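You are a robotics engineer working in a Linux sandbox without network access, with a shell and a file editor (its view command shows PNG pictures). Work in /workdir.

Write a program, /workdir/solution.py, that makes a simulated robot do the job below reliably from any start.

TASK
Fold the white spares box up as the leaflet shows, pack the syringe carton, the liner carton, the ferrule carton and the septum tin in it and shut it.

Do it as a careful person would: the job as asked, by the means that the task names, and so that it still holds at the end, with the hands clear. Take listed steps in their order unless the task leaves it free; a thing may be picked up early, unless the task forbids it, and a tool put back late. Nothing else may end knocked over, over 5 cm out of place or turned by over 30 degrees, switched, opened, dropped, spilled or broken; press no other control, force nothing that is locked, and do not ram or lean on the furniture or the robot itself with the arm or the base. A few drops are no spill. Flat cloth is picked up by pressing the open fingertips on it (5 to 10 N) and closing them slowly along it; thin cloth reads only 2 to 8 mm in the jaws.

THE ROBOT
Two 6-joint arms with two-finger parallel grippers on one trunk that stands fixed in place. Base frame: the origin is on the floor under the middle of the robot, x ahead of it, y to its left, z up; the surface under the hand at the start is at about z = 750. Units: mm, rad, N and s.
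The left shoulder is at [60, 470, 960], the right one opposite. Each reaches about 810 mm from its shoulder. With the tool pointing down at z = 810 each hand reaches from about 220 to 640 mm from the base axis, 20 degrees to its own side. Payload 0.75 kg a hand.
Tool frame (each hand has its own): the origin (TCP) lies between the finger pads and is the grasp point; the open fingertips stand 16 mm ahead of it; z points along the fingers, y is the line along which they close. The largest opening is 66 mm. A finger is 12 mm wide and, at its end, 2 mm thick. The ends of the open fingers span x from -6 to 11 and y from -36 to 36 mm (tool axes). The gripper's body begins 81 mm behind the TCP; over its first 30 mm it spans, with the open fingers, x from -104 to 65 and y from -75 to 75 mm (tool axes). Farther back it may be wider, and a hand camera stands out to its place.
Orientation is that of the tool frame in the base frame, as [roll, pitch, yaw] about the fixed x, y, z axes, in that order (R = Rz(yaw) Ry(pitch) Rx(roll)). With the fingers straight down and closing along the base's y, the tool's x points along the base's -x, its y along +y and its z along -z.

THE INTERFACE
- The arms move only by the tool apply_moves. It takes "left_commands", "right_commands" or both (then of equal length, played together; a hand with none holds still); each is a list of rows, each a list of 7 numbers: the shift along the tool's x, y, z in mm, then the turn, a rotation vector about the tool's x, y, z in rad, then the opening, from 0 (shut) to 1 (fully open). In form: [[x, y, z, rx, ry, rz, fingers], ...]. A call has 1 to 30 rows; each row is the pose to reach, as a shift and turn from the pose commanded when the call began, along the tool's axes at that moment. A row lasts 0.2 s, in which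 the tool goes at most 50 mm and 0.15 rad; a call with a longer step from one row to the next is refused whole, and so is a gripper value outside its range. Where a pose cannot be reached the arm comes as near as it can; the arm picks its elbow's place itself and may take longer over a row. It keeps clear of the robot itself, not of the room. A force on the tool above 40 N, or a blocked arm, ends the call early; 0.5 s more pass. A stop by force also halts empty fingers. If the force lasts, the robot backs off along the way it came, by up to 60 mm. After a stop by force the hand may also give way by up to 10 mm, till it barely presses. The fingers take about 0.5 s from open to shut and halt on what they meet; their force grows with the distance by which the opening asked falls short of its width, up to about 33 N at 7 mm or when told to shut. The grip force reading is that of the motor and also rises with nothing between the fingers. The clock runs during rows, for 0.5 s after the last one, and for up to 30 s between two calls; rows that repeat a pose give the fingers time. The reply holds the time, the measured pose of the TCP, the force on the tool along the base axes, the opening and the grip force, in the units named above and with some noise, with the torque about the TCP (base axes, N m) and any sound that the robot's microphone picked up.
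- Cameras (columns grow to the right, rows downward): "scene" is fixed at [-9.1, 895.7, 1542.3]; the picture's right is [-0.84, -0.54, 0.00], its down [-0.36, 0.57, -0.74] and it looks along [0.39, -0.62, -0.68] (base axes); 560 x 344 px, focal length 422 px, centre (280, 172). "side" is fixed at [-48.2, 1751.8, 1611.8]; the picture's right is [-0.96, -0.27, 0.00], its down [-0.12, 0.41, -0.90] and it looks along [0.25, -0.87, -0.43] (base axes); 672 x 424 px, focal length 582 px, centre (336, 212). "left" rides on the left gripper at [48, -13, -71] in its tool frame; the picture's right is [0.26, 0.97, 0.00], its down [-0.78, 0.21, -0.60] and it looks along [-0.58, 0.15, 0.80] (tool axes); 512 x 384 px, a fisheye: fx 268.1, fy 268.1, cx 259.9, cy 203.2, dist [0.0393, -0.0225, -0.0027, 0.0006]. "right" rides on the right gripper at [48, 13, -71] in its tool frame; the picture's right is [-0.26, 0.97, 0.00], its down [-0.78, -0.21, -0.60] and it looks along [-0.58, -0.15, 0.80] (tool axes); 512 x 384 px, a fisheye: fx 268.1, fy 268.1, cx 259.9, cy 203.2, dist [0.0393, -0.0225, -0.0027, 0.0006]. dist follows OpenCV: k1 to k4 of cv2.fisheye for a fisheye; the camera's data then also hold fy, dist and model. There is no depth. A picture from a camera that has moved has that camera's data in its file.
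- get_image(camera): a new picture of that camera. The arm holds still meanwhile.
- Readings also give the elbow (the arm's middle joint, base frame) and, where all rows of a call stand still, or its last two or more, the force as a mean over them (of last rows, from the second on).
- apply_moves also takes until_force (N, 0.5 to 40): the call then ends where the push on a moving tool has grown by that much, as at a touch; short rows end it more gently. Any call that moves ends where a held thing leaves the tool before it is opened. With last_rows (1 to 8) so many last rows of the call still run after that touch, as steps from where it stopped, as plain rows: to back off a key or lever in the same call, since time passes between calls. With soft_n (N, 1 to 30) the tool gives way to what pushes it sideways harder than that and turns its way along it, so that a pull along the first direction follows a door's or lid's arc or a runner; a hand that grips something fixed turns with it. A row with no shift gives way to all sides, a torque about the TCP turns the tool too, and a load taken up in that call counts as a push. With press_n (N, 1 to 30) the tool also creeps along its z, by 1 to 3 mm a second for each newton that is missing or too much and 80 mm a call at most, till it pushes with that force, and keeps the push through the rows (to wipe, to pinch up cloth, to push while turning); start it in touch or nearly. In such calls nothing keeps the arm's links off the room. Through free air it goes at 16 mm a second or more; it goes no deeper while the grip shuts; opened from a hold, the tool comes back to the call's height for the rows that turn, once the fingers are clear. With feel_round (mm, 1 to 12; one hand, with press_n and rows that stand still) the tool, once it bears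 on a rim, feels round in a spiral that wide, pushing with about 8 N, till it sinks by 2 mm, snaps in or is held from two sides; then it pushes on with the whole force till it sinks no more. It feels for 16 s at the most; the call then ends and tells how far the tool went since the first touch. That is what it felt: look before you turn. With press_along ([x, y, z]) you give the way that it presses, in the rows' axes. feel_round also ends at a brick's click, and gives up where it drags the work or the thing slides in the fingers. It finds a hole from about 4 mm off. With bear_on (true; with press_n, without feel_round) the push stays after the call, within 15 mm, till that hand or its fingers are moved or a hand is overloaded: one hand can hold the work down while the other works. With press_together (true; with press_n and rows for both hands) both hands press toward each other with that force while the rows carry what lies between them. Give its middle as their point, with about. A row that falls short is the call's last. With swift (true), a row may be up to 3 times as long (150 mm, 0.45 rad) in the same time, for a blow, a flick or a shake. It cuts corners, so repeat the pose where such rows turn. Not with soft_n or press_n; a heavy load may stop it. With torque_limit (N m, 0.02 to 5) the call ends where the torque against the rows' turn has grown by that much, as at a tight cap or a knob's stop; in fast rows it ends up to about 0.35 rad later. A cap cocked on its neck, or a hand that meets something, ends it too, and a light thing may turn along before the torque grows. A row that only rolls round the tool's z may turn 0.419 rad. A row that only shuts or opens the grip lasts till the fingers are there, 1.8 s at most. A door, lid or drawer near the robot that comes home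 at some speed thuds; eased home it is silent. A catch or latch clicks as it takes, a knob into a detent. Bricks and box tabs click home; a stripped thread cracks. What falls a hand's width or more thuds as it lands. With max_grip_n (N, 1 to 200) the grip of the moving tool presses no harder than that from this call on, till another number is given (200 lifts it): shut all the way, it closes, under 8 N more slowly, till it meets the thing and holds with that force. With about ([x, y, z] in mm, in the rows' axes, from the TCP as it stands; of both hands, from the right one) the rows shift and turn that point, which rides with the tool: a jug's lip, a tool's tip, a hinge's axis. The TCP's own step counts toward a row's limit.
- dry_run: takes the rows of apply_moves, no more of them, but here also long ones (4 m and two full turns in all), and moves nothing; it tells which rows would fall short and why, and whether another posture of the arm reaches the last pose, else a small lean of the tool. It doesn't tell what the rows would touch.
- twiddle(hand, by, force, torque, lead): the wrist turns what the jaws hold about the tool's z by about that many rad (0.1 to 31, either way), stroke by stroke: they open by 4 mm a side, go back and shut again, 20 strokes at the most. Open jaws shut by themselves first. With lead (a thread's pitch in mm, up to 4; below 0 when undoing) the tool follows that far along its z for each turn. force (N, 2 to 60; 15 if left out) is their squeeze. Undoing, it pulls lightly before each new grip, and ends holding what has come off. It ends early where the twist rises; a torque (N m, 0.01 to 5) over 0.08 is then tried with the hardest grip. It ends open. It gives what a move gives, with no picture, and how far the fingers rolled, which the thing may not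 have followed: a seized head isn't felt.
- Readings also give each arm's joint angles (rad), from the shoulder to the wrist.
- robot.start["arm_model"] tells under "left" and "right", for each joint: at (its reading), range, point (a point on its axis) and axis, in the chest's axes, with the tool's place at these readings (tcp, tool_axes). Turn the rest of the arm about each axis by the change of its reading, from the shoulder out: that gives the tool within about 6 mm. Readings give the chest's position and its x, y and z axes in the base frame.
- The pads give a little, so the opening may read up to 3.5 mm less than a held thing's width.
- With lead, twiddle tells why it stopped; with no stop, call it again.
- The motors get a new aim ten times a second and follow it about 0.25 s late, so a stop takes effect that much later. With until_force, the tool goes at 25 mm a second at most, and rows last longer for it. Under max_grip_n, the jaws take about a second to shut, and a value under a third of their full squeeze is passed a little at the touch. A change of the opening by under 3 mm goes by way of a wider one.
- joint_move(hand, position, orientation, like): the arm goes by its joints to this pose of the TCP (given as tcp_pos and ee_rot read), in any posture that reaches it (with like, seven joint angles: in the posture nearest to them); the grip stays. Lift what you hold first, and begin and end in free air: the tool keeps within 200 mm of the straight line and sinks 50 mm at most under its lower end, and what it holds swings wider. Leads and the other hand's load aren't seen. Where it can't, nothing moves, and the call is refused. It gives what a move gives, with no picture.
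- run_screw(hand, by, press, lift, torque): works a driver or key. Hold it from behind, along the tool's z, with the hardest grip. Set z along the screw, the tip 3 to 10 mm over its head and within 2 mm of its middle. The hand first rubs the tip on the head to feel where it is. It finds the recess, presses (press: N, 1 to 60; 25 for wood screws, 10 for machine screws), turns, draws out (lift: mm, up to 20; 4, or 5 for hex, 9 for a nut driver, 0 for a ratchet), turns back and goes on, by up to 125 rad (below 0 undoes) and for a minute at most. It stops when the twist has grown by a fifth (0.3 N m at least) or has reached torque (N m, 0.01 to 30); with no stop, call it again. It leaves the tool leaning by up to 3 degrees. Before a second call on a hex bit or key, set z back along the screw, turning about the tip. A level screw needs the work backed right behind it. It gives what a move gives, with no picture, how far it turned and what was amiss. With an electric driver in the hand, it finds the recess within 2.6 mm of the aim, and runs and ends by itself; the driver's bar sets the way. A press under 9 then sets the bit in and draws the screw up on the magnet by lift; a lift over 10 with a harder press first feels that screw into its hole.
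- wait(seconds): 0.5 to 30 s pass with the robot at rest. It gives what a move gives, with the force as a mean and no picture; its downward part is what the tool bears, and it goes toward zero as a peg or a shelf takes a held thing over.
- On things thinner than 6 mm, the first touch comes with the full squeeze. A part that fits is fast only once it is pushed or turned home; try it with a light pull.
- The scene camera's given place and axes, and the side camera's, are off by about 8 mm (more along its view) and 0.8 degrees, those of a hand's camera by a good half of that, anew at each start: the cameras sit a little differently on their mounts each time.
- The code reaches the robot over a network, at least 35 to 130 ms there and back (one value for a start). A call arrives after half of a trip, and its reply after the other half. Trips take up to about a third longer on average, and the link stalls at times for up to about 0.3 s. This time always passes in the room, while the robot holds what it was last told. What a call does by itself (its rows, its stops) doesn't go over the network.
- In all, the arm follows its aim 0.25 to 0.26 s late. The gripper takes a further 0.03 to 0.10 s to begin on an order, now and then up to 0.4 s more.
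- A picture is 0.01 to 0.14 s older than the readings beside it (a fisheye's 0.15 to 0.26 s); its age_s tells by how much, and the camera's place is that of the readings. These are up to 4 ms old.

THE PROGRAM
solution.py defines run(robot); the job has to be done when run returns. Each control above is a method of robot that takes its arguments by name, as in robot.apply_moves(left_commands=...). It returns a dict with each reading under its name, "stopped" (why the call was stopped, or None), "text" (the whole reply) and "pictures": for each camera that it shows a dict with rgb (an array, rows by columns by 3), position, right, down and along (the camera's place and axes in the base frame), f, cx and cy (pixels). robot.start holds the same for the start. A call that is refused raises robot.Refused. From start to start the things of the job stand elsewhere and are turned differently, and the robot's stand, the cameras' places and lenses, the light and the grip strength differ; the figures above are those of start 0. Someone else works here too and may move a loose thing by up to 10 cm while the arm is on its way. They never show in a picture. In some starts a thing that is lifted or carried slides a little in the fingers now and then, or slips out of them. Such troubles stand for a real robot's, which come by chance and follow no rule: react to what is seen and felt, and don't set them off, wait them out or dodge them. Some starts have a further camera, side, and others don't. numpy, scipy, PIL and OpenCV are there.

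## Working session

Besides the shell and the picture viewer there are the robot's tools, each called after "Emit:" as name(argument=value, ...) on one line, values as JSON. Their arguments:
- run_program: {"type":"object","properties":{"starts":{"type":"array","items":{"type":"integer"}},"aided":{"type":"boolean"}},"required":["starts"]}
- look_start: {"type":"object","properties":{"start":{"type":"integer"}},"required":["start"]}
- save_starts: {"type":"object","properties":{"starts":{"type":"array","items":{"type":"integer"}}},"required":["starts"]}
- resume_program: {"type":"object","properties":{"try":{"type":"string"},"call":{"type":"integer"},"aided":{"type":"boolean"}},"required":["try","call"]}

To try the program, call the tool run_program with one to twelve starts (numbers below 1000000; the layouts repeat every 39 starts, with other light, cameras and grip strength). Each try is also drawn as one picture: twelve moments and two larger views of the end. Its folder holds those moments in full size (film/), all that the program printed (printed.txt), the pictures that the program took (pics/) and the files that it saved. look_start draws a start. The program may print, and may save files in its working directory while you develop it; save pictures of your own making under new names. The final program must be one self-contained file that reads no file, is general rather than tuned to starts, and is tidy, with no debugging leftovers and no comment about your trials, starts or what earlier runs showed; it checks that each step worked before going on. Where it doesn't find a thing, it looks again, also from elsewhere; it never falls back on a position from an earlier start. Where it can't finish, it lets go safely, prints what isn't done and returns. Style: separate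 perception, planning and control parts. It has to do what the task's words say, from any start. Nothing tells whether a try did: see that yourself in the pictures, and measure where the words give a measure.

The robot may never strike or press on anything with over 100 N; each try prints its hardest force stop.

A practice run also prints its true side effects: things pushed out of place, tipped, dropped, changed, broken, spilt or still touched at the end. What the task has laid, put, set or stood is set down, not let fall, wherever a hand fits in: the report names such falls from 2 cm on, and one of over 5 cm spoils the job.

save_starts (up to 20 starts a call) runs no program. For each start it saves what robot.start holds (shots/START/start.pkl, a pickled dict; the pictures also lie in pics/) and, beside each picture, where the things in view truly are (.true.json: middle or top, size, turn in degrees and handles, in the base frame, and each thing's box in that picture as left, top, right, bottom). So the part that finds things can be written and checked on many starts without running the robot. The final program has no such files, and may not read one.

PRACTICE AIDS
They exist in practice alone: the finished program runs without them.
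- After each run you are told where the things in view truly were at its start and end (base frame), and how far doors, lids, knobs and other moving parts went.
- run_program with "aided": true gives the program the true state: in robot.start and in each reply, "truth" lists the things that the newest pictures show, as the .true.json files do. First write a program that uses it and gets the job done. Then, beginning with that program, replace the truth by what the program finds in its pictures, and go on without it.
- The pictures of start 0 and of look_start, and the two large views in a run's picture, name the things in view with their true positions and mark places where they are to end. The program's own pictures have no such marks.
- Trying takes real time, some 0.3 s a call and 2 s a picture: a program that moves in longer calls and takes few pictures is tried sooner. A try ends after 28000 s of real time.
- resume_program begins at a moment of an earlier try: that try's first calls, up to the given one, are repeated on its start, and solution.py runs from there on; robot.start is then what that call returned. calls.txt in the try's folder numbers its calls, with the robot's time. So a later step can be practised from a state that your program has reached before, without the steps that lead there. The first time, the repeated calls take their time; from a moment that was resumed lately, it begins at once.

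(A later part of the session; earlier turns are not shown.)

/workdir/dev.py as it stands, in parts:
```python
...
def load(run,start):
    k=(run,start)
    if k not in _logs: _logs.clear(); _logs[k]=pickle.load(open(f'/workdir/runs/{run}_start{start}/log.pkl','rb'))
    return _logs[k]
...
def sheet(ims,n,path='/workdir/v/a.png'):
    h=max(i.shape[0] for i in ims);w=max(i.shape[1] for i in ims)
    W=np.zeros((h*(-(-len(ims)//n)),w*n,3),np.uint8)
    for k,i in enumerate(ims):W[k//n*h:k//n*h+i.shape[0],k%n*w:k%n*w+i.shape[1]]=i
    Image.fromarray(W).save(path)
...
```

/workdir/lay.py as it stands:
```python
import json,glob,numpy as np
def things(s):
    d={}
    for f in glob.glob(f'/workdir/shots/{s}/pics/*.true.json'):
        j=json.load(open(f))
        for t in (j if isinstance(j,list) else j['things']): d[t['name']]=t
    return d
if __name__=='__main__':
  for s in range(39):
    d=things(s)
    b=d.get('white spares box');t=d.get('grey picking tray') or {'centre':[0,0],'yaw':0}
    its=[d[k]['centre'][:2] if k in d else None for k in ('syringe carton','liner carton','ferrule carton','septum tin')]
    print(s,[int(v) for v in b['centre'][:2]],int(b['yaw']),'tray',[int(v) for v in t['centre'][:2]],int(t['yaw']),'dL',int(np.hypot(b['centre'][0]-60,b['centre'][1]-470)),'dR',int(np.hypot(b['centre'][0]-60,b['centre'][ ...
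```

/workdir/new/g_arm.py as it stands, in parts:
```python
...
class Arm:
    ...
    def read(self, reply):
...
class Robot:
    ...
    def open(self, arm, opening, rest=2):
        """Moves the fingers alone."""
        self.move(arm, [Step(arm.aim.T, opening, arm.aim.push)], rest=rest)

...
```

```bash
cd /workdir; cat runs/077_start0/more.txt | cut -c1-200 | tail -32; echo; head -c 3500 runs/076_start0/more.txt; python3 lay.py | cut -c1-90 | awk 'NR%2==1'; grep -n -A10 "^def fold_ear" exp/lib.py | cut -c1-220
```

```text
shut see0.95 [b40 l13? f55? w91?,90 e94,93 s89,89 408,232,0,y0 F-1] [b37? l10 f52 w91,90 e94?,93? s89,89 406,233,0,y0 F4] [b74 l20 f52? w91,90 e94,93 s89?,89? 406,233,0,y0 F5] 
100,58[b91 l26 f52? w91,90 e94,93 s89?,89? 406,233,0,y0 F7] 
86,58[b91 l40 f52? w91,90 e94,93 s89?,89? 406,232,2,y0 F-2] 
85,48[b91 l53 f52 w91?,90 e94,93 s89?,89? 406,232,0,y0 F-7] 
85,39[b91 l66 f52 w91?,90 e94,93 s89?,89? 406,232,0,y0 F-6] 
off[b91 l64 f52 w91,90 e94,93 s89?,89? 406,229,0,y0 F-6] [b91 l64 f52 w91,90 e94,93 s89?,89? 407,229,0,y-1 F-4] 
[-79. 102.][b90 l65 f61 w91?,90 e94,93 s89?,89? 406,231,0,y-1 F-5] 
[-75  86][b90 l69 f74 w91?,90 e94,93 s89?,89? 406,232,0,y0 F-5] 
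[-62  82][b86 l73 f100 w91?,90 e90,90 s89?,89? 407,232,0,y0 F-6] 
(-61, 72) 33[b86 l76 f110 w91?,90 e89,89 s89?,89? 408,233,0,y0 F-5] 
(-62, 63) 27[b88 l81 f111 w91?,90 e90,89 s89?,89? 407,233,0,y0 F-4] off[b87 l82 f93 w91?,90 e89,89 s89?,89? 407,229,0,y-1 F-4] 
84,20[b87 l87 f91 w91?,90 e89,89 s89?,89? 407,228,0,y-1 F-0] 
83,17[b88 l91 f89 w91?,90 e90,90 s89?,89? 406,226,0,y-1 F6] 
press[b88 l94 f86 w91?,90 e90,90 s89?,89? 406,226,0,y-1 F4] L off[b88? l94 f86 w91,90 e90?,90? s90,90 406,226,0,y-1 F-8] 
R off[b88 l94 f85 w91,90? e90,90 s90?,90? 406,225,0,y-1 F-8] [b88 l94 f85 w91?,90 e90,90 s90?,90? 406,225,0,y-1 F-3]
STATE shut call 572

ear_lb -1 -> 94.1 [407, 241, 751] y0 t see0.96 w1.7 104:104 132:132 160:159
ear_rb -1 -> 93.5 [408, 240, 752] y0 t see0.92 w1.6 109:108 134:134 160:157
flap 1 R0 [t-1.9 d2.4 gap4.2 F26 1/21 > 10/0 F12] R10 [t-1.4 d2.3 gap4.8 F26 11/16 > 22/0 F15] R22
flap fork 1 0 33 met[28d w25.5 g33 i9,7.3 o35,7.1 F19] f[42d w14.9 g33 i14 F3] f[56d w9.6 g33 i12 F-2] f[88d w2.1 g33 i-2 F-8]
back (5, 18, 67)[b-0? l8 f70 w0,0 e94,94? s89,89? 407,234,3,y0 F-9] (45, 30, 20)[b-0? l14 f27 w0,0 e94,94? s89,89? 407,233,0,y0 F-3] (88, 35, 0)[b-0? l30 f4 w0,0 e94,94? s89,89? 407,233,0,y0 F-1] [b-0? l12 f22 w0,0 e94,94? s89,89? 407,234,1,y0 F2] [b42 l12 f22 w0?,0? e94,94? s89,89 407,234,1,y0 F-9]
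wing_l 20 see1.00 flip -1 lean 20 [-2.38 -2.46 -2.52 -2.62  0.18  0.22  0.25  0.22] see0.88 w1.6 140 w1.6[b42? l13 f-4 w140,0? e94,94? s89,89 408,233,1,y-1 F-1] 160 w2.5[b42? l11 f-20 w154,0? e94,94? s89,89 409,232,0,y-1 F-0] [b42? l13 f-6 w91,0? e94,94? s89,89 408,233,0,y0 F-9]
wing_r 10 see0.97 flip 1 lean 10 [ 0.18  0.19  0.16  0.05 -0.26 -0.25 -0.25 -0.36] see0.78 w1.9 140 w2.0[b42? l19 f-9 w91,137 e94,94? s89,89? 408,232,0,y0 F-0] 160 w2.3[b42? l14 f-23 w91,153 e94,94? s89,89? 408,232,0,y0 F1] [b42? l12 f-6 w91?,90 e94,94? s89,89 408,232,0,y-1 F-8]
flap see0.91 flip -1 w1.8 [b42? l14 f98 w91,90 e94,93? s89,89? 408,232,0,y0 F2] [b42? l13 f55 w91?,90 e94,93? s89,89 408,232,0,y0 F-9]
STATE wings call 543
TROUBLE the right arm cannot reach [407. 158. 846.] see0.93 [b37? l10 f52 w91,90 e94?,93? s89,89 405,231,0,y0 F4] [b74 l20 f52? w91,90 e94,93 s89?,89? 405,231,0,y0 F5] 
100,58[b91 l25 f52? w91,90 e94,93 s89?,89? 405,231,0,y0 F6] 
86,58[b91 l39 f52? w91,90 e94,93 s89?,89? 404,231,3,y-1 F-2] 
85,48[b91 l52 f52 w91?,90 e94,93 s89?,89? 404,230,0,y-1 F-6] 
85,39[b91 l64 f52 w91?,90 e94,93 s89?,89? 404,230,0,y-1 F-6] 
off[b91 l62 f52 w91,90 e94,93 s89?,89? 404,227,0,y-1 F-5] [b91 l61 f52 w91,90 e94,93 s89?,89? 405,226,0,y-1 F-4] 
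62,70[b90 l62 f66 w91?,90 e94,93 s89?,89? 405,228,0,y-1 F-6] 
62,88[b90 l64 f74 w91?,90 e94,93 s89?,89? 404,232,0,y0 F-5] 
64,104[b88 l68 f85 w91?,90 e94,93 s89?,89? 405,232,0,y0 F-5] 
72,106[b86 l77 f87 w91?,90 e90,89 s89?,89? 405,231,1,y-1 F-6] 
76,104[b86 l77 f88 w91?,90 e89,89 s89?,89? 406,232,1,y-1 F-6] 
L29[b90 l73 f94 w91?,90 e90,90 s89?,89? 405,233,0,y-1 F1] off[b90 l72 f55 w91,90 e90,90 s89?,89? 406,232,0,y-1 F-3] 
85,24[b90 l80 f55 w91?,90 e90,90 s89?,89 405,231,0,y-1 F-5] 
84,20[b90 l84 f54 w91?,90 e90,90 s89?,89 405,230,0,y-1 F1] 
82,17[b90 l86 f39 w91?,90 e90,90 s89?,89 406,227,0,y-1 F10]
0 [412, 257] 0 tray [392, -135] -123 dL 411 dR 807 itemsL 768 R 503
2 [460, 215] -14 tray [447, -97] -84 dL 474 dR 793 itemsL 732 R 609
4 [398, 273] -10 tray [397, -100] -31 dL 391 dR 816 itemsL 739 R 587
6 [367, 315] 31 tray [385, -44] 50 dL 343 dR 842 itemsL 693 R 583
8 [434, 267] 9 tray [463, -109] -89 dL 425 dR 826 itemsL 758 R 610
10 [393, 181] -7 tray [418, -131] -101 dL 440 dR 731 itemsL 760 R 548
12 [348, 249] 2 tray [0, 0] 0 dL 363 dR 774 itemsL 789 R 464
14 [374, 104] -10 tray [373, -255] -29 dL 482 dR 654 itemsL 871 R 460
16 [375, 393] 15 tray [347, 1] -101 dL 324 dR 918 itemsL 612 R 587
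18 [346, 263] 9 tray [0, 0] 0 dL 353 dR 786 itemsL 770 R 534
20 [379, 278] 6 tray [392, -124] 169 dL 372 dR 813 itemsL 749 R 565
22 [342, 217] -17 tray [406, -138] 10 dL 378 dR 742 itemsL 786 R 533
24 [341, 173] 29 tray [422, -269] 13 dL 408 dR 701 itemsL 908 R 446
26 [415, 230] -12 tray [388, -114] -175 dL 428 dR 784 itemsL 750 R 566
28 [381, 252] 12 tray [394, -152] 48 dL 388 dR 790 itemsL 792 R 517
30 [377, 207] -10 tray [385, -136] -93 dL 411 dR 747 itemsL 737 R 528
32 [481, 277] 8 tray [0, 0] 0 dL 463 dR 857 itemsL 771 R 653
34 [374, 211] -5 tray [366, -273] -170 dL 407 dR 749 itemsL 889 R 435
36 [470, 337] 15 tray [481, -57] -138 dL 431 dR 905 itemsL 762 R 639
38 [356, 263] 3 tray [410, -182] 19 dL 361 dR 790 itemsL 823 R 491
57:def fold_ear(R, name, top=148, r=36, z=30, hold=15):
58-    L = R.left; a0 = true_angle(R, name)
59-    flip = max((1, -1), key=lambda f: L.ease([Step(ear_tool(R, name, a, r, z, f)) for a in np.linspace(a0, top, 8)]))
60-    tlook(R, pose(None, 70 * Z) @ ear_tool(R, name, a0, r, z, flip), 40); at = lambda a, z=z: ear_tool(R, name, a, r, z, flip)
61-    R.travel(L, [Step(at(a0, z + 35), 24), Step(at(a0), 24)], speed=80); R.move(L, [Step(at(a0), 0)], rest=2); OUT.append(f"w{L.width}")
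62-    for part in np.array_split(np.linspace(a0, top, 13)[1:], 3):
63-        R.move(L, [Step(at(a), 0) for a in part]); OUT.append(f"{part[-1]:.0f}:{true_angle(R, name):.0f}")
64-    R.robot.wait(seconds=hold)
65-    R.move(L, [Step(at(a), 0) for a in np.linspace(top, 0.6 * top, 6)[1:]]); R.move(L, [Step(at(0.6 * top), 20)], rest=2); R.move(L, [Step(at(0.6 * top, z + 60), 20)])
66-    flush(name, flip, '->', true_angle(R, name), tr_str(R.robot)[:20])
67-def fstr(R):
```

```bash
cd /workdir; cat > /tmp/a.py <<'E'
exec(open('/workdir/dev.py').read().split("if __name__")[0])
ims=[]
for s in (0,3,14,17,21,6):
    log=load('078',s); gi=[r for k,a,r in log if k=='get_image' and a['camera']=='right']
    ims+=[np.asarray(gi[-2]['pictures']['right']['rgb'])]
sheet(ims,3)
E
python3 /tmp/a.py; grep -h BENCH runs/078_*/more.txt
```

```text
BENCH edge 181 tray [ 392. -132.] 150.0 ([392.0, -135.0, 756.0], 57.0)
BENCH edge 199 tray [ 384. -260.] 62.0 ([373.0, -255.0, 756.0], 151.0)
BENCH edge 264 tray [ 488. -120.] 64.0 ([494.0, -103.0, 756.0], 154.0)
BENCH edge 268 tray [ 468. -220.] 4.0 ([462.0, -191.0, 756.0], 94.0)
BENCH edge 179 tray [ 344. -116.] 4.0 ([343.0, -122.0, 756.0], 95.0)
BENCH edge 199 tray [392. -40.] 142.0 ([385.0, -44.0, 756.0], 50.0)
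```

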